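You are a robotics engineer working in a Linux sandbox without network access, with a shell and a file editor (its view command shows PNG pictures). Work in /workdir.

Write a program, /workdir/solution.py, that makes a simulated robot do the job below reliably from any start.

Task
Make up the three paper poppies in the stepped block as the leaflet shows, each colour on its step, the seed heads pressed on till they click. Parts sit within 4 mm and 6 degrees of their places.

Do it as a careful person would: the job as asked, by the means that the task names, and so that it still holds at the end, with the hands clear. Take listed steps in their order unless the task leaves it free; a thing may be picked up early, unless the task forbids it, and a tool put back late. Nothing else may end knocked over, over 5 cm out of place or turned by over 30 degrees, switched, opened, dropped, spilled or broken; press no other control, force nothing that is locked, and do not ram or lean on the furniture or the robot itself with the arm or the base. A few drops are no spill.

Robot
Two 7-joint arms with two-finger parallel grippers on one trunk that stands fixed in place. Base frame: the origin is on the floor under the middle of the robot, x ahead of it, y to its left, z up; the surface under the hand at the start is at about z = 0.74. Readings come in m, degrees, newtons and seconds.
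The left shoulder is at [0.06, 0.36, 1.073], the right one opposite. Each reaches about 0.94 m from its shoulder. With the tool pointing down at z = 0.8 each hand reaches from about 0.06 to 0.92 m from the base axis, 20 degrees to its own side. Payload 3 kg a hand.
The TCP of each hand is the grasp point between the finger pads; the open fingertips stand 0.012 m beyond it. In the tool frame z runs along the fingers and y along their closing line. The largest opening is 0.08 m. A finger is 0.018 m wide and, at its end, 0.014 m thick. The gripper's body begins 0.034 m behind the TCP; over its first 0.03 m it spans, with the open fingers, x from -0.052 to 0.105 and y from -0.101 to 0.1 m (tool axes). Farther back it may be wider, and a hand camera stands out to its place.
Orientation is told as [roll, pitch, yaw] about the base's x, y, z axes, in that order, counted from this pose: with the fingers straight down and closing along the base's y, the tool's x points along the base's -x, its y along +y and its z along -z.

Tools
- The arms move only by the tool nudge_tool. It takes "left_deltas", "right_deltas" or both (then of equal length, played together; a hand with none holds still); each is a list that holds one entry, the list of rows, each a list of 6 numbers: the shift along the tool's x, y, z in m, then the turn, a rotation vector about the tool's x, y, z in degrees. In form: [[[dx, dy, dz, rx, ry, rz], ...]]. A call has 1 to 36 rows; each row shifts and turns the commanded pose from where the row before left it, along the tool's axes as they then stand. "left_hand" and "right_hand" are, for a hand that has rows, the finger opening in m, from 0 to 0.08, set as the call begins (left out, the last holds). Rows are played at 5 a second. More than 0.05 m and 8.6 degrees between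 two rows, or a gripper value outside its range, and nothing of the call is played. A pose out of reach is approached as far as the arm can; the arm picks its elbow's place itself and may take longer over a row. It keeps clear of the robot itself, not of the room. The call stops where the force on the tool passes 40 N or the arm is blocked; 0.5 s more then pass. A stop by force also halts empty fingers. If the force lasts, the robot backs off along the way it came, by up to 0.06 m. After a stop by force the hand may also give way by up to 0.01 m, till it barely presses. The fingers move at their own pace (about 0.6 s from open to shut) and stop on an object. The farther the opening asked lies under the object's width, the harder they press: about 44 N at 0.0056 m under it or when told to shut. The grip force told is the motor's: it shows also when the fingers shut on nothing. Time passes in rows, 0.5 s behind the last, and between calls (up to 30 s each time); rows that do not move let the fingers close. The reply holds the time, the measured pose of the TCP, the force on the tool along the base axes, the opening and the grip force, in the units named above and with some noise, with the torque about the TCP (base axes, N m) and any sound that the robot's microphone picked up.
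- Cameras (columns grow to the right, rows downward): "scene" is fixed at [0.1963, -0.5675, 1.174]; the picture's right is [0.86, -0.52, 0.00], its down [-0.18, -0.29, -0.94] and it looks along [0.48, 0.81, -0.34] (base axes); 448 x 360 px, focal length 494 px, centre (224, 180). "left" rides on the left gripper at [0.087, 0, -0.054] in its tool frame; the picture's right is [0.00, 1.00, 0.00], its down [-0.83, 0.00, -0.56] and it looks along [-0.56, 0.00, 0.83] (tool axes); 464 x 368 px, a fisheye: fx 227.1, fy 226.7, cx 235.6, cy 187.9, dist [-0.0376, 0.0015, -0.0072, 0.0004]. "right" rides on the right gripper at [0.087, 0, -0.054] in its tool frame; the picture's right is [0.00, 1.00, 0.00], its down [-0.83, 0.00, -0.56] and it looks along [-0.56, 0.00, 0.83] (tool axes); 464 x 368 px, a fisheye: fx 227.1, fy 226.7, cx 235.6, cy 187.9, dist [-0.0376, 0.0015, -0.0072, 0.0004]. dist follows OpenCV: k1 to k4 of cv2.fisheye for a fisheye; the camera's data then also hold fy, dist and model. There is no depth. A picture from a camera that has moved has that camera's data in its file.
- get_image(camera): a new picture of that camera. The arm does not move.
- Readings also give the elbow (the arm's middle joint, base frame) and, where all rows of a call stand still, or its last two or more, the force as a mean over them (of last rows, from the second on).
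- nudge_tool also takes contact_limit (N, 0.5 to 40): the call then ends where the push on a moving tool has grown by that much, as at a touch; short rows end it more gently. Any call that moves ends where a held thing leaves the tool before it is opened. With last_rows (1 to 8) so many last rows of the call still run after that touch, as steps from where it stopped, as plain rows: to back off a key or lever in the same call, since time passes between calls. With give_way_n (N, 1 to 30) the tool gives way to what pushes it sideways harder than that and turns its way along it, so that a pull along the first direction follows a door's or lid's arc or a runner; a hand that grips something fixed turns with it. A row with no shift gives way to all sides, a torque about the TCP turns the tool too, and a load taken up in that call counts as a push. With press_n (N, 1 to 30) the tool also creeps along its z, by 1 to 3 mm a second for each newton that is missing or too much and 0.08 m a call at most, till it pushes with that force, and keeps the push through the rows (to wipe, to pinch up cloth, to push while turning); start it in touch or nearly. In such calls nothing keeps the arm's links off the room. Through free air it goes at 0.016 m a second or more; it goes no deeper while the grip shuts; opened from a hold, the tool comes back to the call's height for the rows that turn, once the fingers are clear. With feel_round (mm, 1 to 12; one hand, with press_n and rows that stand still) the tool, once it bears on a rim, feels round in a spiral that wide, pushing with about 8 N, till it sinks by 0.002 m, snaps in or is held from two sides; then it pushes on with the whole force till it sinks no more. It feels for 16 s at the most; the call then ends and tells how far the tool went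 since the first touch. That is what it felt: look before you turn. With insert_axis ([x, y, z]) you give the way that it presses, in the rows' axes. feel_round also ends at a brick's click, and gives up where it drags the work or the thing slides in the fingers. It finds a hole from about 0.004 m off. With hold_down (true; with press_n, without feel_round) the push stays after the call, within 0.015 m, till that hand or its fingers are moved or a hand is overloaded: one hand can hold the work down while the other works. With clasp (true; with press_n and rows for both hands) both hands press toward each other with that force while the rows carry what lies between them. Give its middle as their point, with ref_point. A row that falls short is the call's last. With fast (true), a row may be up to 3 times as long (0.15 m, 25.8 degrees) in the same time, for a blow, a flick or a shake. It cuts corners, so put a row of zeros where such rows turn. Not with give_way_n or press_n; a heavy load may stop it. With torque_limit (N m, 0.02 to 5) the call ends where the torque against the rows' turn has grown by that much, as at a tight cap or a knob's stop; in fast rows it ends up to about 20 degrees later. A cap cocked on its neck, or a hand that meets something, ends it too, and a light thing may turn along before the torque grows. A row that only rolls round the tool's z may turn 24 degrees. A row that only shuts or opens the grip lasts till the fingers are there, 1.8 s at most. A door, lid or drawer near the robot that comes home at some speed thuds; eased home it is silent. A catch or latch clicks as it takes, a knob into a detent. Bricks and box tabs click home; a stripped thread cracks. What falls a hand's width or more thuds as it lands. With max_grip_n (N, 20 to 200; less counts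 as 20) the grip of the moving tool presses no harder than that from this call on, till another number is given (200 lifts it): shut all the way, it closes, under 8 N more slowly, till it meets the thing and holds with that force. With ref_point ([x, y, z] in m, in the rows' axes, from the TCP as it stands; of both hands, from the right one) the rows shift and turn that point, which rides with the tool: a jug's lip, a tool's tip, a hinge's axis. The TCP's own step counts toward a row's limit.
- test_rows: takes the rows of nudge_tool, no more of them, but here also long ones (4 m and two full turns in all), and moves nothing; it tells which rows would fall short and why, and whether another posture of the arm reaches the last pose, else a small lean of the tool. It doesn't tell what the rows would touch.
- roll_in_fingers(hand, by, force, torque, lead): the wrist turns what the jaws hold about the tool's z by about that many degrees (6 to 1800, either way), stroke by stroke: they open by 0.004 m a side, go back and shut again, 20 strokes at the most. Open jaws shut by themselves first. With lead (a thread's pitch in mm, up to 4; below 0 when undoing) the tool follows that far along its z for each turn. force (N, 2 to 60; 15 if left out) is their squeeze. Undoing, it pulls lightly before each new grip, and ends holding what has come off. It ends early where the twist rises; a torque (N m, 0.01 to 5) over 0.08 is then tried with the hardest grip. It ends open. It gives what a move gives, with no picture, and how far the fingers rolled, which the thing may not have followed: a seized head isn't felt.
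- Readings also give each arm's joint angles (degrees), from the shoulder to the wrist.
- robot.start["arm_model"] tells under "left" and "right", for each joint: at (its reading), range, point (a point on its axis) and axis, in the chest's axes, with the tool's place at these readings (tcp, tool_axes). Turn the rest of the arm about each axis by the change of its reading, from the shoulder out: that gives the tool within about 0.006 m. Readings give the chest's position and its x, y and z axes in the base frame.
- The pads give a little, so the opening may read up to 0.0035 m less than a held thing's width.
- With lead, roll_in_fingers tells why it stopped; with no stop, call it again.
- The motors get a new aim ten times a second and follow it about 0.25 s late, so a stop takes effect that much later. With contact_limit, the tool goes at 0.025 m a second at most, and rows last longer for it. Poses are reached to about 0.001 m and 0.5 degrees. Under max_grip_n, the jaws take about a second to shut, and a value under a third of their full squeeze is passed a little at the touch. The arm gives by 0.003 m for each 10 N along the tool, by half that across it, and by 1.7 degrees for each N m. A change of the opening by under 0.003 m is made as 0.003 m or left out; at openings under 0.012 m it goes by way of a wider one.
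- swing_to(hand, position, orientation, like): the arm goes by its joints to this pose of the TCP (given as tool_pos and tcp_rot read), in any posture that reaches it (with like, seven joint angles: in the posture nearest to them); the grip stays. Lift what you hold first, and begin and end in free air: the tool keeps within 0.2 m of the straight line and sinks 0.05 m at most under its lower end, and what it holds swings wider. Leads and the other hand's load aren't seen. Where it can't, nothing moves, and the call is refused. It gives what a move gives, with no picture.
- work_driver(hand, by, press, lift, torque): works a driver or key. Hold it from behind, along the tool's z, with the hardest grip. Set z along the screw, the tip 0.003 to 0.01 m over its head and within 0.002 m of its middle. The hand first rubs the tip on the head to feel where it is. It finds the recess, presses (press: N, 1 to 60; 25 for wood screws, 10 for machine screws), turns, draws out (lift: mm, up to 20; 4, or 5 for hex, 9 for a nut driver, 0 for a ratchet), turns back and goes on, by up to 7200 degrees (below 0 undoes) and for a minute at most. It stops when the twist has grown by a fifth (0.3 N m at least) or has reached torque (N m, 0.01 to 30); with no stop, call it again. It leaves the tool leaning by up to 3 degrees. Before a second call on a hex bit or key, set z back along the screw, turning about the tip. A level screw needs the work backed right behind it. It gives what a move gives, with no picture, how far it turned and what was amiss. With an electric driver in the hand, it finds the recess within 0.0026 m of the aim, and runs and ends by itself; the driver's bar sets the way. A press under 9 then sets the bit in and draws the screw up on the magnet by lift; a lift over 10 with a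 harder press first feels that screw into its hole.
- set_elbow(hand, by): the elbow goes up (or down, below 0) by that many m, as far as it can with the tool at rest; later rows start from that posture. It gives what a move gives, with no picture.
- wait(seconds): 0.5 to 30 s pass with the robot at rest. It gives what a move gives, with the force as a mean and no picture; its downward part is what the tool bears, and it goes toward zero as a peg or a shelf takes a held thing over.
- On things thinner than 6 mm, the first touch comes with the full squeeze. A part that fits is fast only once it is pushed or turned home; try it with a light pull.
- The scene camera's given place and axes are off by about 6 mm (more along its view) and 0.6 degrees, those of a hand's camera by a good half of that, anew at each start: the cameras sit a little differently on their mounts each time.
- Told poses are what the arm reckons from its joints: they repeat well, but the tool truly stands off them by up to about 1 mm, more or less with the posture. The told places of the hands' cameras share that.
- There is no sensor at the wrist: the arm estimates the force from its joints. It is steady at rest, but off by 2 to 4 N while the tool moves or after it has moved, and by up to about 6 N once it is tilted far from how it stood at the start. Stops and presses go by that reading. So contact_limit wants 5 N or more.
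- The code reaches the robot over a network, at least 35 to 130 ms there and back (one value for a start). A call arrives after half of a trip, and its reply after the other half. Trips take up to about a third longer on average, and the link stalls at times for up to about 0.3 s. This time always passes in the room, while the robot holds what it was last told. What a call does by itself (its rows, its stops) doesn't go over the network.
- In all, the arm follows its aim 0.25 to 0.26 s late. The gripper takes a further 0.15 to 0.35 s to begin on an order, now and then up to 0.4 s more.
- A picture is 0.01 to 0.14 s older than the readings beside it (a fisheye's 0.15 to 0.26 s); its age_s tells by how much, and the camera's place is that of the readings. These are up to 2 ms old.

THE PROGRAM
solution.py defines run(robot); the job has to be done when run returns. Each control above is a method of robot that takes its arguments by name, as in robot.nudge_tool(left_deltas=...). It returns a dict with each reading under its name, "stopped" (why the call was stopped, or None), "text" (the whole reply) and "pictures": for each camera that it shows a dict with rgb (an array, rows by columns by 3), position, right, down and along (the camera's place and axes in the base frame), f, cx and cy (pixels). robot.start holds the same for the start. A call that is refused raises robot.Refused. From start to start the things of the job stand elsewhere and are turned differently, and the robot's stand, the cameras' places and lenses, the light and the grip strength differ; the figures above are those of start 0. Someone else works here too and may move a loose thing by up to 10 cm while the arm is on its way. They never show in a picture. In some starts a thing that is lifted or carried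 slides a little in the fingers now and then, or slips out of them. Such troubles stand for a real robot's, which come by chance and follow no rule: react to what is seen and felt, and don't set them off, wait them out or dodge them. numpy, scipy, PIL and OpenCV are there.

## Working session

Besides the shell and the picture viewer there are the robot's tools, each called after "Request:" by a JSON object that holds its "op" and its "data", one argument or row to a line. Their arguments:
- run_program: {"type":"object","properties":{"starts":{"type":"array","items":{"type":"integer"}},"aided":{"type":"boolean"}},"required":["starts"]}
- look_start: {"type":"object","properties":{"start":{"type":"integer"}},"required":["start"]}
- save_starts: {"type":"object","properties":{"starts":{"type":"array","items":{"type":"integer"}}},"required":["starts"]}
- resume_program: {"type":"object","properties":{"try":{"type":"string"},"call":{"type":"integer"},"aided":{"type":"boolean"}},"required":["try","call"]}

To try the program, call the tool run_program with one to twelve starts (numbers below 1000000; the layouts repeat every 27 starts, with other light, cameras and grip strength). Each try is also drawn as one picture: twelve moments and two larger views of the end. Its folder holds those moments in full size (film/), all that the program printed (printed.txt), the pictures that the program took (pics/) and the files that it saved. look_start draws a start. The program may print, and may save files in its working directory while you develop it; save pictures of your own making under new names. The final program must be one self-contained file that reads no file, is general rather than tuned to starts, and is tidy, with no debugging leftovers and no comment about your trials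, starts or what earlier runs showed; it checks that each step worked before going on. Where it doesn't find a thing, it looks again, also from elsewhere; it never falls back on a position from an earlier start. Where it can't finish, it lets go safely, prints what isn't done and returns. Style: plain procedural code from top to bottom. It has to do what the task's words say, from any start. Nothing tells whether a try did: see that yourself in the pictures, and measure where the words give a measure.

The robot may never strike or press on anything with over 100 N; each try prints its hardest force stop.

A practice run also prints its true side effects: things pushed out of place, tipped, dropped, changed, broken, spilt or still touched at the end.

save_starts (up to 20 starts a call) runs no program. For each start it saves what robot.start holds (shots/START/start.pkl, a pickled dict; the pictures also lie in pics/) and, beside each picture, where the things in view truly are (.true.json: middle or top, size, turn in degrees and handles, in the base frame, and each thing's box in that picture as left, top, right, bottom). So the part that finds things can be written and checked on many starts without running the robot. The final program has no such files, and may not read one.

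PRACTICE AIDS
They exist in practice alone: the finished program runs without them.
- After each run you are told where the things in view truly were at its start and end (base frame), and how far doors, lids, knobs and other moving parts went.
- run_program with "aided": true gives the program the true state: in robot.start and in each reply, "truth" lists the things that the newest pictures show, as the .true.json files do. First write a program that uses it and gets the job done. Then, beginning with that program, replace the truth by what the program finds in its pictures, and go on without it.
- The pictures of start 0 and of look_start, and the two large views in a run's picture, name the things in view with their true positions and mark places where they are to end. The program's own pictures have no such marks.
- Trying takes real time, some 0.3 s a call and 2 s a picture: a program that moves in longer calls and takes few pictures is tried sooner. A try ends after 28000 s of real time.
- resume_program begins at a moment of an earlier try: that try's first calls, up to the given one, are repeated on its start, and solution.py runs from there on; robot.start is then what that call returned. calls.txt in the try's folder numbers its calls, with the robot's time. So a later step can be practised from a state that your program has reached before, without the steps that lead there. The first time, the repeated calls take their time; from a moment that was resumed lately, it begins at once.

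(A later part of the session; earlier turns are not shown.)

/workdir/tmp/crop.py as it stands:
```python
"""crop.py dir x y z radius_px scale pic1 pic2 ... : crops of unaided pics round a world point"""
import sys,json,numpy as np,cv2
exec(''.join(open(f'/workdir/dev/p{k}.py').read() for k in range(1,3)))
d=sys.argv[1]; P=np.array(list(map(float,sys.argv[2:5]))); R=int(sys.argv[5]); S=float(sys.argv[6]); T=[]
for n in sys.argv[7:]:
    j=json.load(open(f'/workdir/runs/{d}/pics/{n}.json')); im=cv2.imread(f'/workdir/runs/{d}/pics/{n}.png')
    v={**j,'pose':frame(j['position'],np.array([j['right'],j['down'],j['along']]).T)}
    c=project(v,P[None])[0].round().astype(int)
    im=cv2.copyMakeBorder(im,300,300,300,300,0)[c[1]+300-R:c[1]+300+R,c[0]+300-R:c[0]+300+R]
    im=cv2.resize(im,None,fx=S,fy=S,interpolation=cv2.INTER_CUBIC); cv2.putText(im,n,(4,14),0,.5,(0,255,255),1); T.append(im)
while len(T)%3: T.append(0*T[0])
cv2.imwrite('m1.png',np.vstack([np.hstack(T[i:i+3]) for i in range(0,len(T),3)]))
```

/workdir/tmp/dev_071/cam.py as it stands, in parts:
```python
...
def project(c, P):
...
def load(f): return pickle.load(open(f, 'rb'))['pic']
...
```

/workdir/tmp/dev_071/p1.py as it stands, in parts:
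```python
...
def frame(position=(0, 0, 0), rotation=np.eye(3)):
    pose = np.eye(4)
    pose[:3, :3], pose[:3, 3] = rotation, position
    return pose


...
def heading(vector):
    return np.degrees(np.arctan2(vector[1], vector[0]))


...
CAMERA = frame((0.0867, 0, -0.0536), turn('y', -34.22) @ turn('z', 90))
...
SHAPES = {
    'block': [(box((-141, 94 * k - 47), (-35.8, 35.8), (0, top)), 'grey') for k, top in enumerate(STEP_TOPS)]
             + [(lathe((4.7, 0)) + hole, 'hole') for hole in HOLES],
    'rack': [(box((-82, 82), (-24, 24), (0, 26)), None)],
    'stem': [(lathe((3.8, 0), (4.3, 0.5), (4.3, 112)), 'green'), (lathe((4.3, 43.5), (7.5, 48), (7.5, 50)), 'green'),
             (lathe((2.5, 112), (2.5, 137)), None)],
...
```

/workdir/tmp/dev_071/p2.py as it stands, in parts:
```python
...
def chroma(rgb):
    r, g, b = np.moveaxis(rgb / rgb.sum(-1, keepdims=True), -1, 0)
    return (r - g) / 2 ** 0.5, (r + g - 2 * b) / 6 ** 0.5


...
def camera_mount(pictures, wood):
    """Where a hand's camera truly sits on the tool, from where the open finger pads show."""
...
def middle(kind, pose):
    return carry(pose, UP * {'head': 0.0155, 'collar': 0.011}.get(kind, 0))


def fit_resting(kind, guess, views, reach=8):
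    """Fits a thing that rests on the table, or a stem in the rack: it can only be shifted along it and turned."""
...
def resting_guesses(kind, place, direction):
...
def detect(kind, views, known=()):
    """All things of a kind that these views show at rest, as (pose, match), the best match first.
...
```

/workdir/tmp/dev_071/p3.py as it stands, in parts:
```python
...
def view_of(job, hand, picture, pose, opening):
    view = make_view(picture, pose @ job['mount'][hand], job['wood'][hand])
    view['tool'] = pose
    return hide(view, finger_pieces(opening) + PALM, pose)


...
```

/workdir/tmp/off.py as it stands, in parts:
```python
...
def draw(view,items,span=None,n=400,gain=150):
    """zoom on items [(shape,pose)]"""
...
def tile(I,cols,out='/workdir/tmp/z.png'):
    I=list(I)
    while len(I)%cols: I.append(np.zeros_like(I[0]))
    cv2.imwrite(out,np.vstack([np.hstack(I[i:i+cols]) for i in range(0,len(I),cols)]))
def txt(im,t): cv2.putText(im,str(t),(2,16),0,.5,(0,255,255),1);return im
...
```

Request:
{"op": "run_program", "data": {
  "starts": [1036,1037,1038,1039,1040,1041,1042,1043,1044,1045,1046,1047]
}}

```text
start 1036: the program ran to its end; ended at 1695 s after 970 calls; force stops 0; side effects: none; picture: runs/071_start1036/film.png
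truly, at the start (base frame, m): stepped block middle [0.693, 0.251, 0.767], turned -91.0 degrees; poppy stem middle [0.775, 0.138, 0.814], turned -89.0 degrees; leaf collar middle [0.541, 0.487, 0.751], turned -63.0 degrees; large orange petal cup middle [0.453, 0.06, 0.754], turned 98.0 degrees; small orange petal cup middle [0.589, 0.261, 0.753], turned 177.0 degrees; poppy stem middle [0.776, 0.086, 0.814], turned -89.0 degrees; leaf collar middle [0.503, 0.317, 0.751], turned 91.0 degrees; large yellow petal cup middle [0.398, 0.558, 0.754], turned 105.0 degrees; small yellow petal cup middle [0.789, 0.247, 0.753], turned -48.0 degrees; poppy stem middle [0.776, 0.034, 0.814], turned -89.0 degrees; leaf collar middle [0.555, 0.054, 0.751], turned -102.0 degrees; large pink petal cup middle [0.769, 0.542, 0.754], turned -108.0 degrees; small pink petal cup middle [0.81, 0.408, 0.753], turned 78.0 degrees; seed head middle [0.848, 0.094, 0.749], turned -117.0 degrees; seed head middle [0.614, 0.064, 0.749], turned 109.0 degrees; seed head middle [0.643, 0.472, 0.749], turned 75.0 degrees
truly, at the end (base frame, m): stepped block middle [0.693, 0.251, 0.767], turned -91.0 degrees; poppy stem middle [0.691, 0.157, 0.814], turned -76.0 degrees; leaf collar middle [0.692, 0.251, 0.819], turned -142.0 degrees; large orange petal cup middle [0.695, 0.346, 0.896], turned 125.0 degrees; small orange petal cup middle [0.695, 0.345, 0.903], turned -146.0 degrees; poppy stem middle [0.693, 0.251, 0.826], turned -75.0 degrees; leaf collar middle [0.69, 0.158, 0.807], turned 112.0 degrees; large yellow petal cup middle [0.693, 0.252, 0.884], turned 53.0 degrees; small yellow petal cup middle [0.693, 0.251, 0.891], turned -146.0 degrees; poppy stem middle [0.695, 0.345,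 0.838], turned -61.0 degrees; leaf collar middle [0.695, 0.346, 0.831], turned -56.0 degrees; large pink petal cup middle [0.69, 0.157, 0.872], turned -92.0 degrees; small pink petal cup middle [0.691, 0.157, 0.879], turned 34.0 degrees; seed head middle [0.693, 0.251, 0.902], turned -52.0 degrees; seed head middle [0.562, -0.476, 0.749], turned 139.0 degrees; seed head middle [0.69, 0.157, 0.89], turned -52.0 degrees
collar: the head is not where it was
collar: the right hand did not get there: stopped in row 18 (right hand): the held thing left the tool; the commanded pose is now the measured one
collar: the head is not where it was
collar: the head is not where it was
head: the head is not where it was
head: the head is not where it was
head: the head is not where it was
head: the head is not where it was
head: the head is not where it was
head: the head is not where it was
Not done: the head of the orange flower is not on, nor what comes after it

start 1037: the program ran to its end; ended at 1281 s after 862 calls; force stops 0; side effects: none; picture: runs/071_start1037/film.png
truly, at the start (base frame, m): stepped block middle [0.687, 0.257, 0.767], turned -76.0 degrees; poppy stem middle [0.808, 0.017, 0.814], turned -89.0 degrees; leaf collar middle [0.419, 0.289, 0.751], turned -85.0 degrees; large orange petal cup middle [0.468, -0.008, 0.754], turned -124.0 degrees; small orange petal cup middle [0.718, 0.505, 0.753], turned 115.0 degrees; poppy stem middle [0.808, -0.035, 0.814], turned -89.0 degrees; leaf collar middle [0.539, 0.24, 0.751], turned -107.0 degrees; large yellow petal cup middle [0.547, 0.626, 0.754], turned -2.0 degrees; small yellow petal cup middle [0.708, -0.083, 0.753], turned -129.0 degrees; poppy stem middle [0.809, -0.087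, 0.814], turned -89.0 degrees; leaf collar middle [0.412, 0.165, 0.751], turned -16.0 degrees; large pink petal cup middle [0.541, 0.363, 0.754], turned -177.0 degrees; small pink petal cup middle [0.812, 0.451, 0.753], turned -103.0 degrees; seed head middle [0.601, -0.083, 0.749], turned 74.0 degrees; seed head middle [0.565, 0.072, 0.749], turned 126.0 degrees; seed head middle [0.707, 0.037, 0.749], turned 87.0 degrees
truly, at the end (base frame, m): stepped block middle [0.687, 0.257, 0.767], turned -76.0 degrees; poppy stem middle [0.71, 0.166, 0.814], turned -91.0 degrees; leaf collar middle [0.71, 0.165, 0.807], turned -57.0 degrees; large orange petal cup middle [0.664, 0.348, 0.896], turned -76.0 degrees; small orange petal cup middle [0.664, 0.348, 0.903], turned 48.0 degrees; poppy stem middle [0.687, 0.257, 0.826], turned -58.0 degrees; leaf collar middle [0.664, 0.348, 0.831], turned -41.0 degrees; large yellow petal cup middle [0.687, 0.256, 0.884], turned -4.0 degrees; small yellow petal cup middle [0.687, 0.257, 0.891], turned -131.0 degrees; poppy stem middle [0.664, 0.348, 0.838], turned -61.0 degrees; leaf collar middle [0.687, 0.257, 0.819], turned -129.0 degrees; large pink petal cup middle [0.71, 0.166, 0.872], turned 141.0 degrees; small pink petal cup middle [0.71, 0.166, 0.879], turned -129.0 degrees; seed head middle [0.687, 0.257, 0.902], turned -60.0 degrees; seed head middle [0.71, 0.166, 0.89], turned -62.0 degrees; seed head middle [0.664, 0.348, 0.914], turned 101.0 degrees
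stem: the stem does not go on
head: the left hand did not get there: stopped in row 6 (left hand): the held thing left the tool; the commanded pose is now the measured one
head: the head is not where it was
head: the left hand did not get there: stopped in row 5 (left hand): the held thing left the tool; the commanded pose is now the measured one
The three poppies are made up.

start 1038: the program ran to its end; ended at 1137 s after 721 calls; force stops 0; side effects: none; picture: runs/071_start1038/film.png
truly, at the start (base frame, m): stepped block middle [0.665, 0.3, 0.767], turned -90.0 degrees; poppy stem middle [0.77, 0.086, 0.814], turned -75.0 degrees; leaf collar middle [0.449, 0.427, 0.751], turned -72.0 degrees; large orange petal cup middle [0.536, -0.021, 0.754], turned 139.0 degrees; small orange petal cup middle [0.786, 0.456, 0.753], turned -9.0 degrees; poppy stem middle [0.784, 0.035, 0.814], turned -75.0 degrees; leaf collar middle [0.594, 0.371, 0.751], turned -92.0 degrees; large yellow petal cup middle [0.459, 0.548, 0.754], turned 146.0 degrees; small yellow petal cup middle [0.811, 0.196, 0.753], turned -162.0 degrees; poppy stem middle [0.797, -0.015, 0.814], turned -75.0 degrees; leaf collar middle [0.585, 0.109, 0.751], turned -15.0 degrees; large pink petal cup middle [0.672, 0.519, 0.754], turned -18.0 degrees; small pink petal cup middle [0.759, 0.357, 0.753], turned 32.0 degrees; seed head middle [0.425, 0.122, 0.749], turned 3.0 degrees; seed head middle [0.545, 0.367, 0.749], turned 33.0 degrees; seed head middle [0.459, 0.325, 0.749], turned 162.0 degrees
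truly, at the end (base frame, m): stepped block middle [0.665, 0.3, 0.767], turned -90.0 degrees; poppy stem middle [0.665, 0.206, 0.814], turned -75.0 degrees; leaf collar middle [0.665, 0.206, 0.807], turned -69.0 degrees; large orange petal cup middle [0.665, 0.394, 0.896], turned -163.0 degrees; small orange petal cup middle [0.665, 0.394, 0.903], turned -56.0 degrees; poppy stem middle [0.665, 0.3, 0.826], turned -46.0 degrees; leaf collar middle [0.665, 0.394, 0.831], turned 125.0 degrees; large yellow petal cup middle [0.665, 0.3, 0.884], turned 126.0 degrees; small yellow petal cup middle [0.665, 0.3, 0.891], turned -144.0 degrees; poppy stem middle [0.665, 0.394, 0.838], turned -75.0 degrees; leaf collar middle [0.665, 0.3, 0.819], turned -142.0 degrees; large pink petal cup middle [0.665, 0.206, 0.872], turned -17.0 degrees; small pink petal cup middle [0.665, 0.207, 0.879], turned 34.0 degrees; seed head middle [0.665, 0.394, 0.914], turned -46.0 degrees; seed head middle [0.665, 0.206, 0.89], turned 97.0 degrees; seed head middle [0.665, 0.3, 0.902], turned -36.0 degrees
stem: the head is not where it was
The three poppies are made up.

start 1039: the program ran to its end; ended at 923 s after 606 calls; force stops 0; side effects: none; picture: runs/071_start1039/film.png
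truly, at the start (base frame, m): stepped block middle [0.66, 0.288, 0.767], turned -89.0 degrees; poppy stem middle [0.808, 0.021, 0.814], turned -92.0 degrees; leaf collar middle [0.476, 0.357, 0.751], turned -32.0 degrees; large orange petal cup middle [0.666, -0.046, 0.754], turned 71.0 degrees; small orange petal cup middle [0.787, 0.374, 0.753], turned 140.0 degrees; poppy stem middle [0.806, -0.031, 0.814], turned -92.0 degrees; leaf collar middle [0.544, 0.245, 0.751], turned -11.0 degrees; large yellow petal cup middle [0.501, 0.488, 0.754], turned -112.0 degrees; small yellow petal cup middle [0.746, 0.141, 0.753], turned -85.0 degrees; poppy stem middle [0.804, -0.083, 0.814], turned -92.0 degrees; leaf collar middle [0.534, 0.163, 0.751], turned 167.0 degrees; large pink petal cup middle [0.776, 0.494, 0.754], turned -14.0 degrees; small pink petal cup middle [0.781, 0.264, 0.753], turned 88.0 degrees; seed head middle [0.512, -0.029, 0.749], turned 114.0 degrees; seed head middle [0.707, 0.072, 0.749], turned 146.0 degrees; seed head middle [0.509, 0.105, 0.749], turned 16.0 degrees
truly, at the end (base frame, m): stepped block middle [0.66, 0.288, 0.767], turned -89.0 degrees; poppy stem middle [0.662, 0.194, 0.814], turned -105.0 degrees; leaf collar middle [0.662, 0.195, 0.807], turned -70.0 degrees; large orange petal cup middle [0.659, 0.382, 0.896], turned 128.0 degrees; small orange petal cup middle [0.659, 0.382, 0.903], turned 38.0 degrees; poppy stem middle [0.66, 0.288, 0.826], turned -77.0 degrees; leaf collar middle [0.66, 0.287, 0.819], turned -143.0 degrees; large yellow petal cup middle [0.66, 0.288, 0.884], turned -160.0 degrees; small yellow petal cup middle [0.66, 0.288, 0.891], turned -55.0 degrees; poppy stem middle [0.658, 0.382,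 0.838], turned -60.0 degrees; leaf collar middle [0.658, 0.382, 0.831], turned 126.0 degrees; large pink petal cup middle [0.661, 0.194, 0.872], turned -161.0 degrees; small pink petal cup middle [0.661, 0.194, 0.879], turned 36.0 degrees; seed head middle [0.662, 0.194, 0.89], turned -59.0 degrees; seed head middle [0.658, 0.382, 0.914], turned -43.0 degrees; seed head middle [0.66, 0.288, 0.902], turned -61.0 degrees
The three poppies are made up.

start 1040: the program ran to its end; ended at 964 s after 610 calls; force stops 0; side effects: none; picture: runs/071_start1040/film.png
truly, at the start (base frame, m): stepped block middle [0.653, 0.278, 0.767], turned 96.0 degrees; poppy stem middle [0.772, 0.039, 0.814], turned -91.0 degrees; leaf collar middle [0.691, 0.49, 0.751], turned 101.0 degrees; large orange petal cup middle [0.663, -0.054, 0.754], turned -90.0 degrees; small orange petal cup middle [0.803, 0.344, 0.753], turned 48.0 degrees; poppy stem middle [0.771, -0.013, 0.814], turned -91.0 degrees; leaf collar middle [0.482, 0.358, 0.751], turned -131.0 degrees; large yellow petal cup middle [0.505, 0.485, 0.754], turned -30.0 degrees; small yellow petal cup middle [0.414, 0.184, 0.753], turned -63.0 degrees; poppy stem middle [0.77, -0.065, 0.814], turned -91.0 degrees; leaf collar middle [0.579, 0.087, 0.751], turned -175.0 degrees; large pink petal cup middle [0.789, 0.499, 0.754], turned -17.0 degrees; small pink petal cup middle [0.533, -0.048, 0.753], turned -34.0 degrees; seed head middle [0.556, 0.149, 0.749], turned 10.0 degrees; seed head middle [0.855, -0.016, 0.749], turned 22.0 degrees; seed head middle [0.374, -0.064, 0.749], turned 143.0 degrees
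truly, at the end (base frame, m): stepped block middle [0.653, 0.278, 0.767], turned 96.0 degrees; poppy stem middle [0.642, 0.371, 0.814], turned -70.0 degrees; leaf collar middle [0.664, 0.184, 0.831], turned -49.0 degrees; large orange petal cup middle [0.664, 0.184, 0.896], turned -47.0 degrees; small orange petal cup middle [0.663, 0.185, 0.903], turned 41.0 degrees; poppy stem middle [0.653, 0.278, 0.826], turned -90.0 degrees; leaf collar middle [0.643, 0.371, 0.807], turned -64.0 degrees; large yellow petal cup middle [0.652, 0.278, 0.884], turned -46.0 degrees; small yellow petal cup middle [0.653, 0.278, 0.891], turned -48.0 degrees; poppy stem middle [0.663, 0.184, 0.838], turned -100.0 degrees; leaf collar middle [0.653, 0.278, 0.819], turned -137.0 degrees; large pink petal cup middle [0.642, 0.371, 0.872], turned 167.0 degrees; small pink petal cup middle [0.642, 0.372, 0.879], turned 42.0 degrees; seed head middle [0.653, 0.278, 0.902], turned -57.0 degrees; seed head middle [0.663, 0.184, 0.914], turned -79.0 degrees; seed head middle [0.642, 0.371, 0.89], turned -38.0 degrees
The three poppies are made up.

start 1041: the program ran to its end; ended at 986 s after 643 calls; force stops 0; side effects: none; picture: runs/071_start1041/film.png
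truly, at the start (base frame, m): stepped block middle [0.405, 0.386, 0.767], turned -89.0 degrees; poppy stem middle [0.814, 0.233, 0.814], turned -91.0 degrees; leaf collar middle [0.548, 0.38, 0.751], turned -73.0 degrees; large orange petal cup middle [0.546, 0.257, 0.754], turned 27.0 degrees; small orange petal cup middle [0.665, 0.527, 0.753], turned 117.0 degrees; poppy stem middle [0.813, 0.181, 0.814], turned -91.0 degrees; leaf collar middle [0.687, 0.216, 0.751], turned 17.0 degrees; large yellow petal cup middle [0.555, 0.585, 0.754], turned -8.0 degrees; small yellow petal cup middle [0.782, 0.003, 0.753], turned 11.0 degrees; poppy stem middle [0.811, 0.129, 0.814], turned -91.0 degrees; leaf collar middle [0.682, 0.009, 0.751], turned -84.0 degrees; large pink petal cup middle [0.79, 0.569, 0.754], turned 2.0 degrees; small pink petal cup middle [0.75, 0.469, 0.753], turned -7.0 degrees; seed head middle [0.754, 0.106, 0.749], turned -71.0 degrees; seed head middle [0.739, 0.339, 0.749], turned -68.0 degrees; seed head middle [0.654, 0.394, 0.749], turned -153.0 degrees
truly, at the end (base frame, m): stepped block middle [0.405, 0.386, 0.767], turned -89.0 degrees; poppy stem middle [0.404, 0.48, 0.838], turned -106.0 degrees; leaf collar middle [0.405, 0.292, 0.807], turned -70.0 degrees; large orange petal cup middle [0.403, 0.48, 0.896], turned 55.0 degrees; small orange petal cup middle [0.404, 0.48, 0.903], turned 128.0 degrees; poppy stem middle [0.405, 0.386, 0.826], turned -16.0 degrees; leaf collar middle [0.403, 0.479, 0.831], turned -53.0 degrees; large yellow petal cup middle [0.405, 0.386, 0.884], turned -18.0 degrees; small yellow petal cup middle [0.404, 0.386, 0.891], turned 34.0 degrees; poppy stem middle [0.406, 0.292, 0.814], turned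 -45.0 degrees; leaf collar middle [0.405, 0.386, 0.819], turned 38.0 degrees; large pink petal cup middle [0.405, 0.293, 0.872], turned -161.0 degrees; small pink petal cup middle [0.405, 0.293, 0.879], turned -54.0 degrees; seed head middle [0.404, 0.48, 0.914], turned -39.0 degrees; seed head middle [0.406, 0.292, 0.89], turned -48.0 degrees; seed head middle [0.405, 0.386, 0.902], turned -56.0 degrees
collar: the left hand did not get there: stopped in row 8 (left hand): the held thing left the tool; the commanded pose is now the measured one
The three poppies are made up.

start 1042: the program ran to its end; ended at 979 s after 630 calls; force stops 0; side effects: none; picture: runs/071_start1042/film.png
truly, at the start (base frame, m): stepped block middle [0.686, 0.208, 0.767], turned -91.0 degrees; poppy stem middle [0.814, 0.045, 0.814], turned -96.0 degrees; leaf collar middle [0.451, 0.299, 0.751], turned -72.0 degrees; large orange petal cup middle [0.685, -0.07, 0.754], turned 39.0 degrees; small orange petal cup middle [0.81, 0.433, 0.753], turned -40.0 degrees; poppy stem middle [0.808, -0.006, 0.814], turned -96.0 degrees; leaf collar middle [0.502, 0.511, 0.751], turned -88.0 degrees; large yellow petal cup middle [0.585, 0.489, 0.754], turned 10.0 degrees; small yellow petal cup middle [0.774, 0.218, 0.753], turned 172.0 degrees; poppy stem middle [0.803, -0.058, 0.814], turned -96.0 degrees; leaf collar middle [0.473, 0.215, 0.751], turned -11.0 degrees; large pink petal cup middle [0.707, 0.436, 0.754], turned -4.0 degrees; small pink petal cup middle [0.789, 0.326, 0.753], turned 177.0 degrees; seed head middle [0.55, 0.399, 0.749], turned -50.0 degrees; seed head middle [0.554, 0.218, 0.749], turned 92.0 degrees; seed head middle [0.55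, 0.06, 0.749], turned -123.0 degrees
truly, at the end (base frame, m): stepped block middle [0.686, 0.208, 0.767], turned -91.0 degrees; poppy stem middle [0.685, 0.114, 0.814], turned -81.0 degrees; leaf collar middle [0.684, 0.113, 0.807], turned -72.0 degrees; large orange petal cup middle [0.688, 0.302, 0.896], turned 52.0 degrees; small orange petal cup middle [0.687, 0.302, 0.903], turned -55.0 degrees; poppy stem middle [0.686, 0.208, 0.826], turned -82.0 degrees; leaf collar middle [0.687, 0.302, 0.831], turned -55.0 degrees; large yellow petal cup middle [0.685, 0.208, 0.884], turned -20.0 degrees; small yellow petal cup middle [0.685, 0.208, 0.891], turned 126.0 degrees; poppy stem middle [0.688, 0.302, 0.838], turned -81.0 degrees; leaf collar middle [0.686, 0.208, 0.819], turned -145.0 degrees; large pink petal cup middle [0.684, 0.114, 0.872], turned -19.0 degrees; small pink petal cup middle [0.685, 0.114, 0.879], turned 125.0 degrees; seed head middle [0.685, 0.114, 0.89], turned -52.0 degrees; seed head middle [0.686, 0.208, 0.902], turned -52.0 degrees; seed head middle [0.688, 0.302, 0.914], turned -57.0 degrees
truly, parts that move: teal kit box lid flap turns from 90 (shut) to 0 (open) degrees: 0 at the start, 0 to 0 on the way, 0 at the end
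The three poppies are made up.

start 1043: the program ran to its end; ended at 1172 s after 720 calls; force stops 0; side effects: none; picture: runs/071_start1043/film.png
truly, at the start (base frame, m): stepped block middle [0.682, 0.313, 0.767], turned -87.0 degrees; poppy stem middle [0.801, 0.124, 0.814], turned -89.0 degrees; leaf collar middle [0.472, 0.454, 0.751], turned 18.0 degrees; large orange petal cup middle [0.569, 0.133, 0.754], turned -6.0 degrees; small orange petal cup middle [0.795, 0.45, 0.753], turned -62.0 degrees; poppy stem middle [0.802, 0.072, 0.814], turned -89.0 degrees; leaf collar middle [0.44, 0.07, 0.751], turned -75.0 degrees; large yellow petal cup middle [0.41, 0.325, 0.754], turned -127.0 degrees; small yellow petal cup middle [0.58, 0.237, 0.753], turned 180.0 degrees; poppy stem middle [0.802, 0.02, 0.814], turned -89.0 degrees; leaf collar middle [0.711, 0.055, 0.751], turned 100.0 degrees; large pink petal cup middle [0.636, 0.525, 0.754], turned 9.0 degrees; small pink petal cup middle [0.783, 0.309, 0.753], turned 94.0 degrees; seed head middle [0.614, -0.038, 0.749], turned -99.0 degrees; seed head middle [0.642, 0.05, 0.749], turned 180.0 degrees; seed head middle [0.74, -0.08, 0.749], turned 155.0 degrees
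truly, at the end (base frame, m): stepped block middle [0.682, 0.313, 0.767], turned -87.0 degrees; poppy stem middle [0.687, 0.219, 0.814], turned -41.0 degrees; leaf collar middle [0.682, 0.313, 0.819], turned -139.0 degrees; large orange petal cup middle [0.677, 0.407, 0.896], turned 57.0 degrees; small orange petal cup middle [0.677, 0.407, 0.903], turned -51.0 degrees; poppy stem middle [0.682, 0.313, 0.826], turned -72.0 degrees; leaf collar middle [0.688, 0.219, 0.807], turned -68.0 degrees; large yellow petal cup middle [0.682, 0.313, 0.884], turned -158.0 degrees; small yellow petal cup middle [0.682, 0.313, 0.891], turned 129.0 degrees; poppy stem middle [0.677, 0.407, 0.838], turned -87.0 degrees; leaf collar middle [0.677, 0.406, 0.831], turned 127.0 degrees; large pink petal cup middle [0.688, 0.219, 0.872], turned 56.0 degrees; small pink petal cup middle [0.687, 0.219, 0.879], turned 39.0 degrees; seed head middle [0.687, 0.219, 0.89], turned -67.0 degrees; seed head middle [0.682, 0.313, 0.902], turned -61.0 degrees; seed head middle [0.677, 0.407, 0.914], turned -35.0 degrees
stem: the stem is not where it was
collar: something is in the way at the head
The three poppies are made up.

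start 1044: the program ran to its end; ended at 1066 s after 677 calls; force stops 0; side effects: none; picture: runs/071_start1044/film.png
truly, at the start (base frame, m): stepped block middle [0.665, 0.25, 0.767], turned -90.0 degrees; poppy stem middle [0.713, 0.054, 0.814], turned -96.0 degrees; leaf collar middle [0.771, 0.343, 0.751], turned 116.0 degrees; large orange petal cup middle [0.516, 0.108, 0.754], turned 116.0 degrees; small orange petal cup middle [0.792, 0.455, 0.753], turned -60.0 degrees; poppy stem middle [0.707, 0.002, 0.814], turned -96.0 degrees; leaf collar middle [0.451, 0.359, 0.751], turned 48.0 degrees; large yellow petal cup middle [0.528, 0.59, 0.754], turned 85.0 degrees; small yellow petal cup middle [0.799, 0.155, 0.753], turned -136.0 degrees; poppy stem middle [0.701, -0.05, 0.814], turned -96.0 degrees; leaf collar middle [0.536, 0.478, 0.751], turned 25.0 degrees; large pink petal cup middle [0.666, 0.47, 0.754], turned -7.0 degrees; small pink petal cup middle [0.818, 0.247, 0.753], turned -87.0 degrees; seed head middle [0.574, 0.219, 0.749], turned -73.0 degrees; seed head middle [0.54, 0.293, 0.749], turned 41.0 degrees; seed head middle [0.568, 0.013, 0.749], turned -40.0 degrees
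truly, at the end (base frame, m): stepped block middle [0.665, 0.25, 0.767], turned -90.0 degrees; poppy stem middle [0.665, 0.156, 0.814], turned -77.0 degrees; leaf collar middle [0.665, 0.156, 0.807], turned 111.0 degrees; large orange petal cup middle [0.665, 0.344, 0.896], turned 128.0 degrees; small orange petal cup middle [0.666, 0.344, 0.903], turned -53.0 degrees; poppy stem middle [0.665, 0.25, 0.826], turned -81.0 degrees; leaf collar middle [0.665, 0.25, 0.819], turned 36.0 degrees; large yellow petal cup middle [0.665, 0.25, 0.884], turned 54.0 degrees; small yellow petal cup middle [0.665, 0.25, 0.891], turned -144.0 degrees; poppy stem middle [0.665, 0.344, 0.838], turned -65.0 degrees; leaf collar middle [0.664, 0.344, 0.831], turned -54.0 degrees; large pink petal cup middle [0.665, 0.157, 0.872], turned -18.0 degrees; small pink petal cup middle [0.665, 0.157, 0.879], turned -143.0 degrees; seed head middle [0.665, 0.156, 0.89], turned -82.0 degrees; seed head middle [0.665, 0.25, 0.902], turned -36.0 degrees; seed head middle [0.665, 0.344, 0.914], turned -45.0 degrees
stem: the head is not where it was
The three poppies are made up.

start 1045: the program ran to its end; ended at 1061 s after 720 calls; force stops 0; side effects: none; picture: runs/071_start1045/film.png
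truly, at the start (base frame, m): stepped block middle [0.665, 0.251, 0.767], turned -89.0 degrees; poppy stem middle [0.812, 0.031, 0.814], turned -85.0 degrees; leaf collar middle [0.443, 0.304, 0.751], turned -12.0 degrees; large orange petal cup middle [0.465, -0.007, 0.754], turned -162.0 degrees; small orange petal cup middle [0.757, 0.395, 0.753], turned 73.0 degrees; poppy stem middle [0.817, -0.02, 0.814], turned -85.0 degrees; leaf collar middle [0.559, 0.24, 0.751], turned 60.0 degrees; large yellow petal cup middle [0.625, 0.469, 0.754], turned -108.0 degrees; small yellow petal cup middle [0.802, 0.143, 0.753], turned -69.0 degrees; poppy stem middle [0.822, -0.072, 0.814], turned -85.0 degrees; leaf collar middle [0.513, 0.129, 0.751], turned 50.0 degrees; large pink petal cup middle [0.774, 0.507, 0.754], turned -110.0 degrees; small pink petal cup middle [0.797, 0.261, 0.753], turned 73.0 degrees; seed head middle [0.664, 0.079, 0.749], turned 30.0 degrees; seed head middle [0.737, -0.043, 0.749], turned 4.0 degrees; seed head middle [0.457, 0.229, 0.749], turned -34.0 degrees
truly, at the end (base frame, m): stepped block middle [0.665, 0.251, 0.767], turned -89.0 degrees; poppy stem middle [0.668, 0.158, 0.814], turned -117.0 degrees; leaf collar middle [0.663, 0.345, 0.831], turned -54.0 degrees; large orange petal cup middle [0.664, 0.346, 0.896], turned -89.0 degrees; small orange petal cup middle [0.664, 0.346, 0.903], turned 36.0 degrees; poppy stem middle [0.665, 0.252, 0.826], turned -85.0 degrees; leaf collar middle [0.668, 0.158, 0.807], turned 111.0 degrees; large yellow petal cup middle [0.666, 0.252, 0.884], turned -88.0 degrees; small yellow petal cup middle [0.665, 0.252, 0.891], turned -143.0 degrees; poppy stem middle [0.663, 0.346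, 0.838], turned -72.0 degrees; leaf collar middle [0.666, 0.252, 0.819], turned 37.0 degrees; large pink petal cup middle [0.668, 0.158, 0.872], turned 125.0 degrees; small pink petal cup middle [0.667, 0.158, 0.879], turned 37.0 degrees; seed head middle [0.665, 0.252, 0.902], turned -72.0 degrees; seed head middle [0.663, 0.345, 0.914], turned -69.0 degrees; seed head middle [0.667, 0.158, 0.891], turned -52.0 degrees
The three poppies are made up.

start 1046: the program ran to its end; ended at 871 s after 601 calls; force stops 0; side effects: none; picture: runs/071_start1046/film.png
truly, at the start (base frame, m): stepped block middle [0.633, 0.285, 0.767], turned -97.0 degrees; poppy stem middle [0.807, 0.039, 0.814], turned -90.0 degrees; leaf collar middle [0.796, 0.185, 0.751], turned 32.0 degrees; large orange petal cup middle [0.624, -0.095, 0.754], turned 132.0 degrees; small orange petal cup middle [0.78, 0.456, 0.753], turned 172.0 degrees; poppy stem middle [0.806, -0.013, 0.814], turned -90.0 degrees; leaf collar middle [0.497, 0.207, 0.751], turned 155.0 degrees; large yellow petal cup middle [0.441, 0.344, 0.754], turned -74.0 degrees; small yellow petal cup middle [0.576, 0.019, 0.753], turned -127.0 degrees; poppy stem middle [0.806, -0.065, 0.814], turned -90.0 degrees; leaf collar middle [0.745, 0.091, 0.751], turned -95.0 degrees; large pink petal cup middle [0.564, 0.508, 0.754], turned -176.0 degrees; small pink petal cup middle [0.78, 0.292, 0.753], turned -163.0 degrees; seed head middle [0.547, 0.099, 0.749], turned -153.0 degrees; seed head middle [0.649, 0.092, 0.749], turned -40.0 degrees; seed head middle [0.386, 0.106, 0.749], turned 169.0 degrees
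truly, at the end (base frame, m): stepped block middle [0.633, 0.285, 0.767], turned -97.0 degrees; poppy stem middle [0.622, 0.192, 0.814], turned -98.0 degrees; leaf collar middle [0.634, 0.285, 0.819], turned 29.0 degrees; large orange petal cup middle [0.644, 0.378, 0.896], turned -169.0 degrees; small orange petal cup middle [0.644, 0.378, 0.903], turned 120.0 degrees; poppy stem middle [0.633, 0.284, 0.826], turned -83.0 degrees; leaf collar middle [0.622, 0.191, 0.807], turned 104.0 degrees; large yellow petal cup middle [0.633, 0.284, 0.884], turned -97.0 degrees; small yellow petal cup middle [0.633, 0.285, 0.891], turned -61.0 degrees; poppy stem middle [0.645, 0.378, 0.838], turned -67.0 degrees; leaf collar middle [0.644, 0.377, 0.831], turned -64.0 degrees; large pink petal cup middle [0.621, 0.192, 0.872], turned 120.0 degrees; small pink petal cup middle [0.622, 0.192, 0.879], turned 116.0 degrees; seed head middle [0.645, 0.378, 0.914], turned -44.0 degrees; seed head middle [0.633, 0.284, 0.902], turned -46.0 degrees; seed head middle [0.622, 0.192, 0.89], turned -78.0 degrees
The three poppies are made up.

start 1047: the program ran to its end; ended at 1041 s after 691 calls; force stops 0; side effects: none; picture: runs/071_start1047/film.png
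truly, at the start (base frame, m): stepped block middle [0.656, 0.311, 0.767], turned -90.0 degrees; poppy stem middle [0.802, 0.109, 0.814], turned -103.0 degrees; leaf collar middle [0.513, 0.534, 0.751], turned 164.0 degrees; large orange petal cup middle [0.624, 0.062, 0.754], turned -121.0 degrees; small orange petal cup middle [0.776, 0.419, 0.753], turned 22.0 degrees; poppy stem middle [0.79, 0.058, 0.814], turned -103.0 degrees; leaf collar middle [0.471, 0.256, 0.751], turned 141.0 degrees; large yellow petal cup middle [0.694, 0.532, 0.754], turned 37.0 degrees; small yellow petal cup middle [0.757, -0.065, 0.753], turned -3.0 degrees; poppy stem middle [0.779, 0.008, 0.814], turned -103.0 degrees; leaf collar middle [0.578, 0.254, 0.751], turned 79.0 degrees; large pink petal cup middle [0.431, 0.369, 0.754], turned 8.0 degrees; small pink petal cup middle [0.775, 0.324, 0.753], turned -42.0 degrees; seed head middle [0.651, -0.043, 0.749], turned 126.0 degrees; seed head middle [0.54, 0.094, 0.749], turned 76.0 degrees; seed head middle [0.763, 0.225, 0.749], turned 131.0 degrees
truly, at the end (base frame, m): stepped block middle [0.656, 0.311, 0.767], turned -90.0 degrees; poppy stem middle [0.656, 0.217, 0.814], turned -60.0 degrees; leaf collar middle [0.657, 0.217, 0.807], turned 111.0 degrees; large orange petal cup middle [0.655, 0.405, 0.896], turned -90.0 degrees; small orange petal cup middle [0.655, 0.405, 0.903], turned 34.0 degrees; poppy stem middle [0.656, 0.311, 0.826], turned -73.0 degrees; leaf collar middle [0.655, 0.31, 0.819], turned 36.0 degrees; large yellow petal cup middle [0.656, 0.311, 0.884], turned -92.0 degrees; small yellow petal cup middle [0.656, 0.311, 0.891], turned 33.0 degrees; poppy stem middle [0.656, 0.405, 0.838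], turned -83.0 degrees; leaf collar middle [0.655, 0.405, 0.831], turned 125.0 degrees; large pink petal cup middle [0.656, 0.216, 0.872], turned -15.0 degrees; small pink petal cup middle [0.656, 0.217, 0.879], turned -144.0 degrees; seed head middle [0.656, 0.217, 0.89], turned -55.0 degrees; seed head middle [0.655, 0.405, 0.914], turned -59.0 degrees; seed head middle [0.656, 0.311, 0.902], turned -37.0 degrees
The three poppies are made up.
```

```bash
cd /workdir/tmp; cat > yaw071.py <<'E'
# block yaw; collars, large, small in the order orange, yellow, pink (from the end-of-run listing)
R={1036:(-91,(-56,-142,112),(125,53,-92),(-146,-146,34)),
1037:(-76,(-41,-129,-57),(-76,-4,141),(48,-131,-129)),
1038:(-90,(125,-142,-69),(-163,126,-17),(-56,-144,34)),
1039:(-89,(126,-143,-70),(128,-160,-161),(38,-55,36)),
1040:(96,(-49,-137,-64),(-47,-46,167),(41,-48,42)),
1041:(-89,(-53,38,-70),(55,-18,-161),(128,34,-54)),
1042:(-91,(-55,-145,-72),(52,-20,-19),(-55,126,125)),
1043:(-87,(127,-139,-68),(57,-158,56),(-51,129,39)),
1044:(-90,(-54,36,111),(128,54,-18),(-53,-144,-143)),
1045:(-89,(-54,37,111),(-89,-88,125),(36,-143,37)),
1046:(-97,(-64,29,104),(-169,-97,120),(120,-61,116)),
1047:(-90,(125,36,111),(-90,-92,-15),(34,33,-144))}
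w=lambda v,p:(v+p/2)%p-p/2
for s,(b,c,l,m) in R.items():
    o=[[int(w(y-b-t,180)) for y,t in zip(c,(35,-53,20))],[int(w(y-b,72)) for y in l],[int(w(y-b-36,90)) for y in m]]
    print(s,o,'<<<' if max(abs(v) for r in o for v in r)>5 else '')
E
python3 yaw071.py; cd ../runs/071_start1036; ls pics | wc -l; grep -n "get_image" calls.txt | wc -l; ls pics | tail -60 | grep png | tr '\n' ' '
```

```text
1036 [[0, 2, 3], [0, 0, -1], [-1, -1, -1]] 
1037 [[0, 0, -1], [0, 0, 1], [-2, -1, 1]] 
1038 [[0, 1, 1], [-1, 0, 1], [-2, 0, -2]] 
1039 [[0, -1, -1], [1, 1, 0], [1, -2, -1]] 
1040 [[0, 0, 0], [1, 2, -1], [-1, 0, 0]] 
1041 [[1, 0, -1], [0, -1, 0], [1, -3, -1]] 
1042 [[1, -1, -1], [-1, -1, 0], [0, 1, 0]] 
1043 [[-1, 1, -1], [0, 1, -1], [0, 0, 0]] 
1044 [[1, -1, 1], [2, 0, 0], [1, 0, 1]] 
1045 [[0, -1, 0], [0, 1, -2], [-1, 0, 0]] 
1046 [[-2, -1, 1], [0, 0, 1], [1, 0, -3]] 
1047 [[0, -1, 1], [0, -2, 3], [-2, -3, 0]] 
488
241
903_left.png 908_right.png 910_right.png 913_right.png 915_right.png 920_right.png 926_left.png 929_left.png 931_left.png 934_left.png 937_left.png 939_left.png 941_left.png 947_right.png 950_right.png 953_right.png 955_right.png 959_right.png 964_left.png 967_left.png 969_left.png 971_left.png 973_left.png 975_left.png 977_left.png 982_right.png 986_right.png 989_right.png 991_right.png 995_right.png 
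```

View /workdir/runs/071_start1036/film.png

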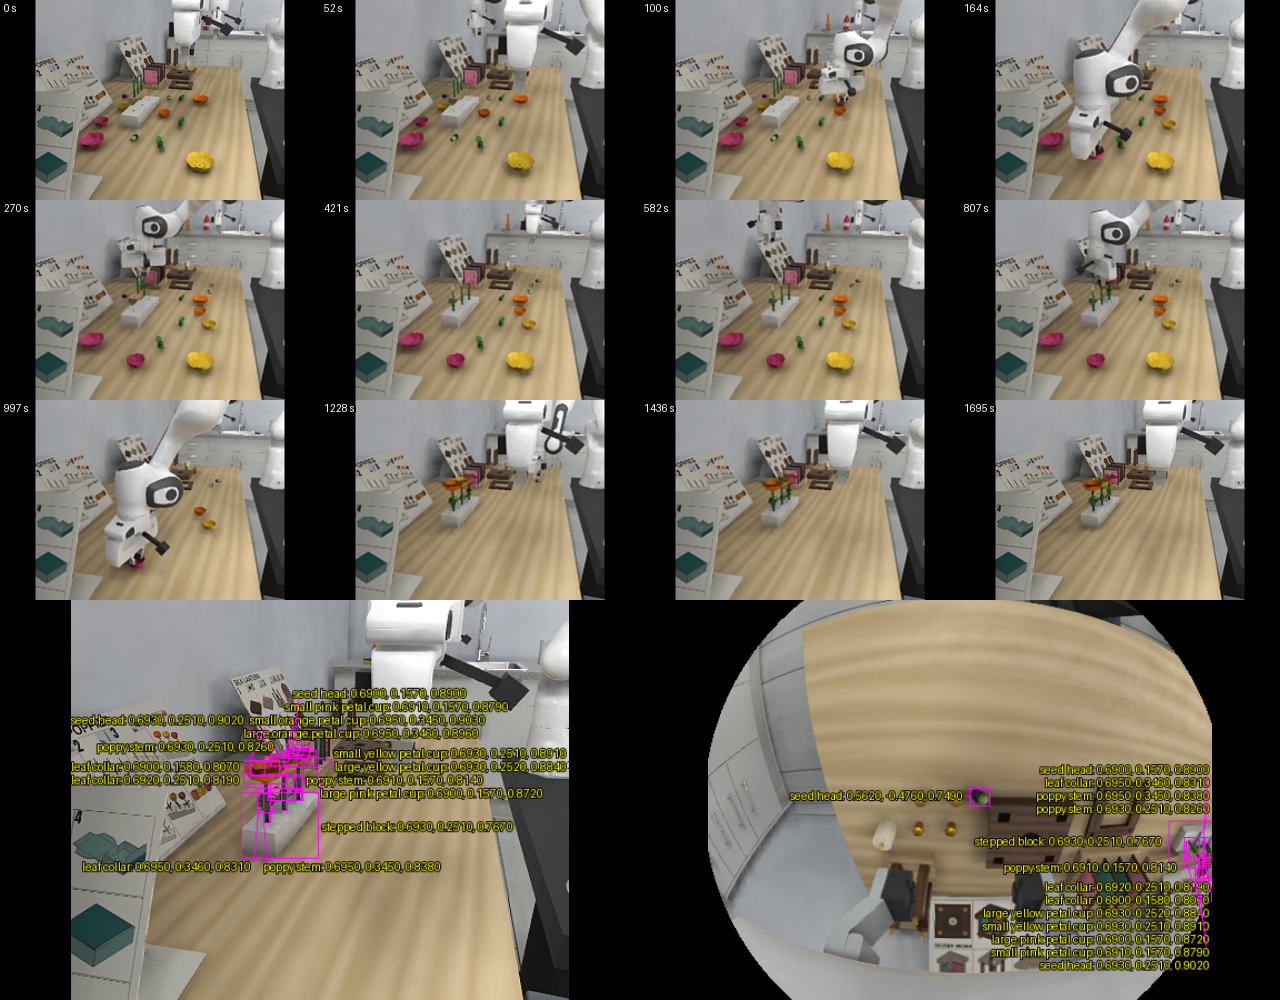

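```bash
cd /workdir/runs/071_start1036; for n in 908 910 913 915 920 947 950 953 955 959 982 986 989 991 995; do python3 -c "
import json;j=json.load(open('pics/${n}_right.json'));print($n,[round(v,3) for v in j['position']],[round(v,2) for v in j['along']])"; done; cd /workdir/tmp; python3 crop.py 071_start1036 0.562 -0.476 0.749 50 3 982_right 986_right 989_right 991_right 995_right 959_right; python3 - <<'E'
import cv2,numpy as np
a=[cv2.imread(f'/workdir/runs/071_start1036/pics/{n}_right.png') for n in (959,995)]
m=cv2.imread('/workdir/tmp/m1.png'); t=np.hstack(a); m=cv2.copyMakeBorder(m,0,0,0,t.shape[1]-m.shape[1],0)
cv2.imwrite('/workdir/tmp/z.png',np.vstack([t,m]))
E
```

```text
908 [0.332, -0.15, 1.103] [0.56, -0.0, -0.83]
910 [0.513, -0.0, 1.104] [0.56, 0.0, -0.83]
913 [0.867, -0.12, 1.104] [-0.56, 0.0, -0.83]
915 [0.653, -0.15, 1.104] [0.56, -0.0, -0.83]
920 [0.572, -0.471, 0.899] [0.16, -0.09, -0.98]
947 [0.332, -0.15, 1.103] [0.57, -0.0, -0.82]
950 [0.513, -0.002, 1.103] [0.57, -0.0, -0.82]
953 [0.867, -0.12, 1.103] [-0.56, 0.0, -0.83]
955 [0.653, -0.151, 1.103] [0.57, 0.0, -0.82]
959 [0.57, -0.472, 0.899] [0.17, -0.1, -0.98]
982 [0.334, -0.15, 1.104] [0.56, 0.0, -0.83]
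986 [0.514, -0.001, 1.104] [0.56, -0.0, -0.83]
989 [0.867, -0.121, 1.104] [-0.56, 0.0, -0.83]
991 [0.653, -0.152, 1.104] [0.57, 0.01, -0.82]
995 [0.569, -0.469, 0.899] [0.16, -0.1, -0.98]
```

View /workdir/tmp/z.png

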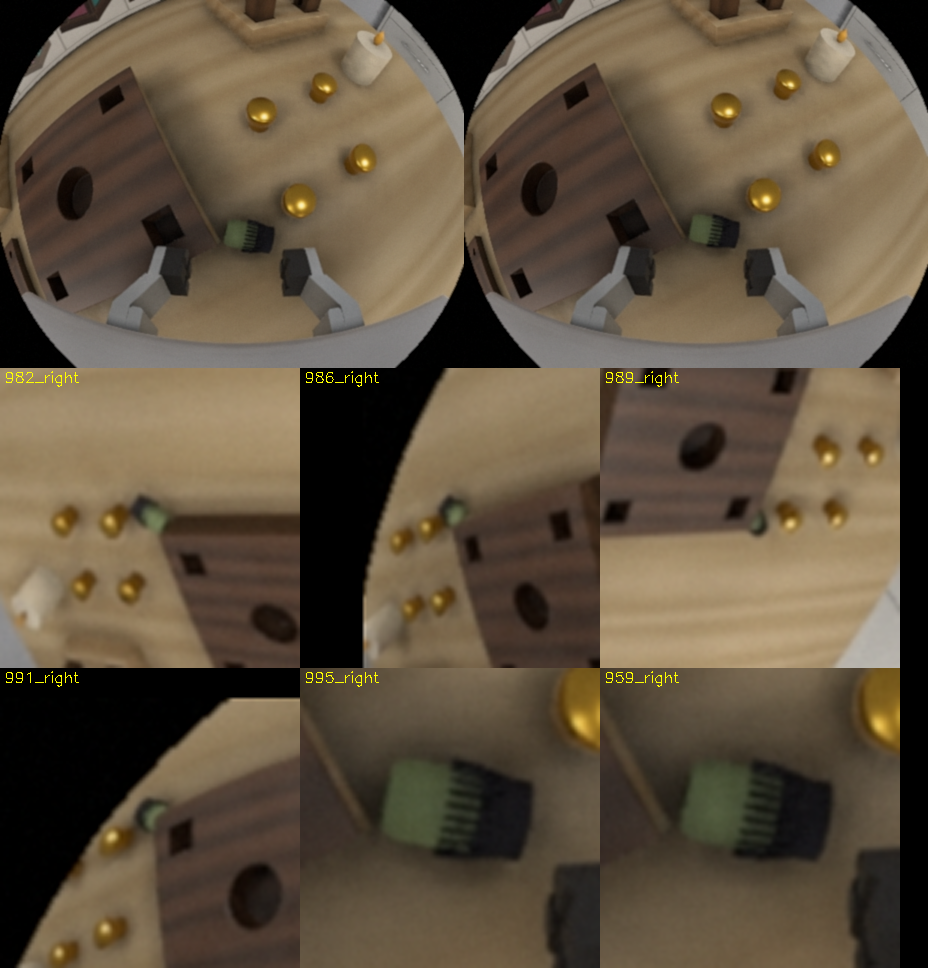

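```bash
cd /workdir/tmp; cat > t5.py <<'E'
exec(open('off.py').read())
import json
d='/workdir/runs/071_start1036/pics/'
names=sorted(f[:-4] for f in os.listdir(d) if f.endswith('right.png'))
def pic(n):
    j=json.load(open(d+n+'.json')); j['rgb']=cv2.imread(d+n+'.png')[:,:,::-1]
    cam=frame(j['position'],np.array([j['right'],j['down'],j['along']]).T)
    return j,cam@np.linalg.inv(CAMERA)
print(names[:6])
first=[pic(n)[0] for n in names if not n.startswith('000')][:4]
wood=np.median(first[0]['rgb'][20:200,90:380],(0,1)); mount,m=camera_mount(first,wood); print(wood,m,(mount-CAMERA)[:3,3]*1000)
job={'mount':{'right':mount},'wood':{'right':wood}}
V=lambda n,op: view_of(job,'right',*pic('%d_right'%n),op)
S=[V(n,.044) for n in (982,986,989,991)]
F=detect('head',S)
for p,m in F[:4]: print(middle('head',p),p[:3,2],m)
c=V(995,.044)
P=min((p for p,m in F),key=lambda p:np.linalg.norm(middle('head',p)-[.562,-.476,.749]))
G=[P]+resting_guesses('head',middle('head',P)[:2],heading(P[:3,2]))
R=[fit_resting('head',g,[c],12) for g in G]
np.set_printoptions(precision=4)
for p,m in R: print(middle('head',p),round(heading(p[:3,2])),round(m,2))
b=max(R,key=lambda r:r[1])[0]
I=[draw(c,[(SHAPES['head'],P)],span=110),draw(c,[(SHAPES['head'],b)],span=110)]
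u=project(c,middle('head',b)[None])[0].astype(int)
for k in('pale','dark','green','table'):
    I.append(txt(cv2.resize(np.dstack([c[k]*255]*3)[u[1]-55:u[1]+55,u[0]-55:u[0]+55][::-1,::-1].copy(),(400,400)),k))
tile(I,3)
pp=c['rgb'][u[1]-3:u[1]+4,u[0]-16:u[0]-8].reshape(-1,3).mean(0); print(pp,chroma(pp+.01))
E
python3 t5.py
```

```text
['000_right', '026_right', '029_right', '033_right', '036_right', '1019_right']
[156. 134. 100.] 0.8116666666666666 [-1.32  0.23 -1.12]
[ 0.7  -0.33  0.76] [ 0. -0. -1.] 0.5
[ 0.59 -0.33  0.76] [-0. -0. -1.] 0.4918032786885246
[0.77 0.51 0.76] [-0.  0.  1.] 0.4583333333333333
[ 0.7  -0.44  0.76] [ 0. -0. -1.] 0.4482758620689655
[ 0.562  -0.477   0.7491] 49 1.0
[ 0.562  -0.477   0.7491] 49 1.0
[ 0.562  -0.477   0.7491] 50 1.0
[ 0.5537 -0.4776  0.749 ] 132 0.38
[ 0.5615 -0.4784  0.749 ] -143 0.12
[ 0.5563 -0.4854  0.749 ] -116 0.26
[ 0.5626 -0.4852  0.749 ] -32 0.36
[ 0.5643 -0.4708  0.7555] -172 0.24
[ 0.5585 -0.4805  0.7555] -17 0.43
[0.6114 0.7999 0.727 ] (np.float32(-0.061481863), np.float32(-0.008050128))
```

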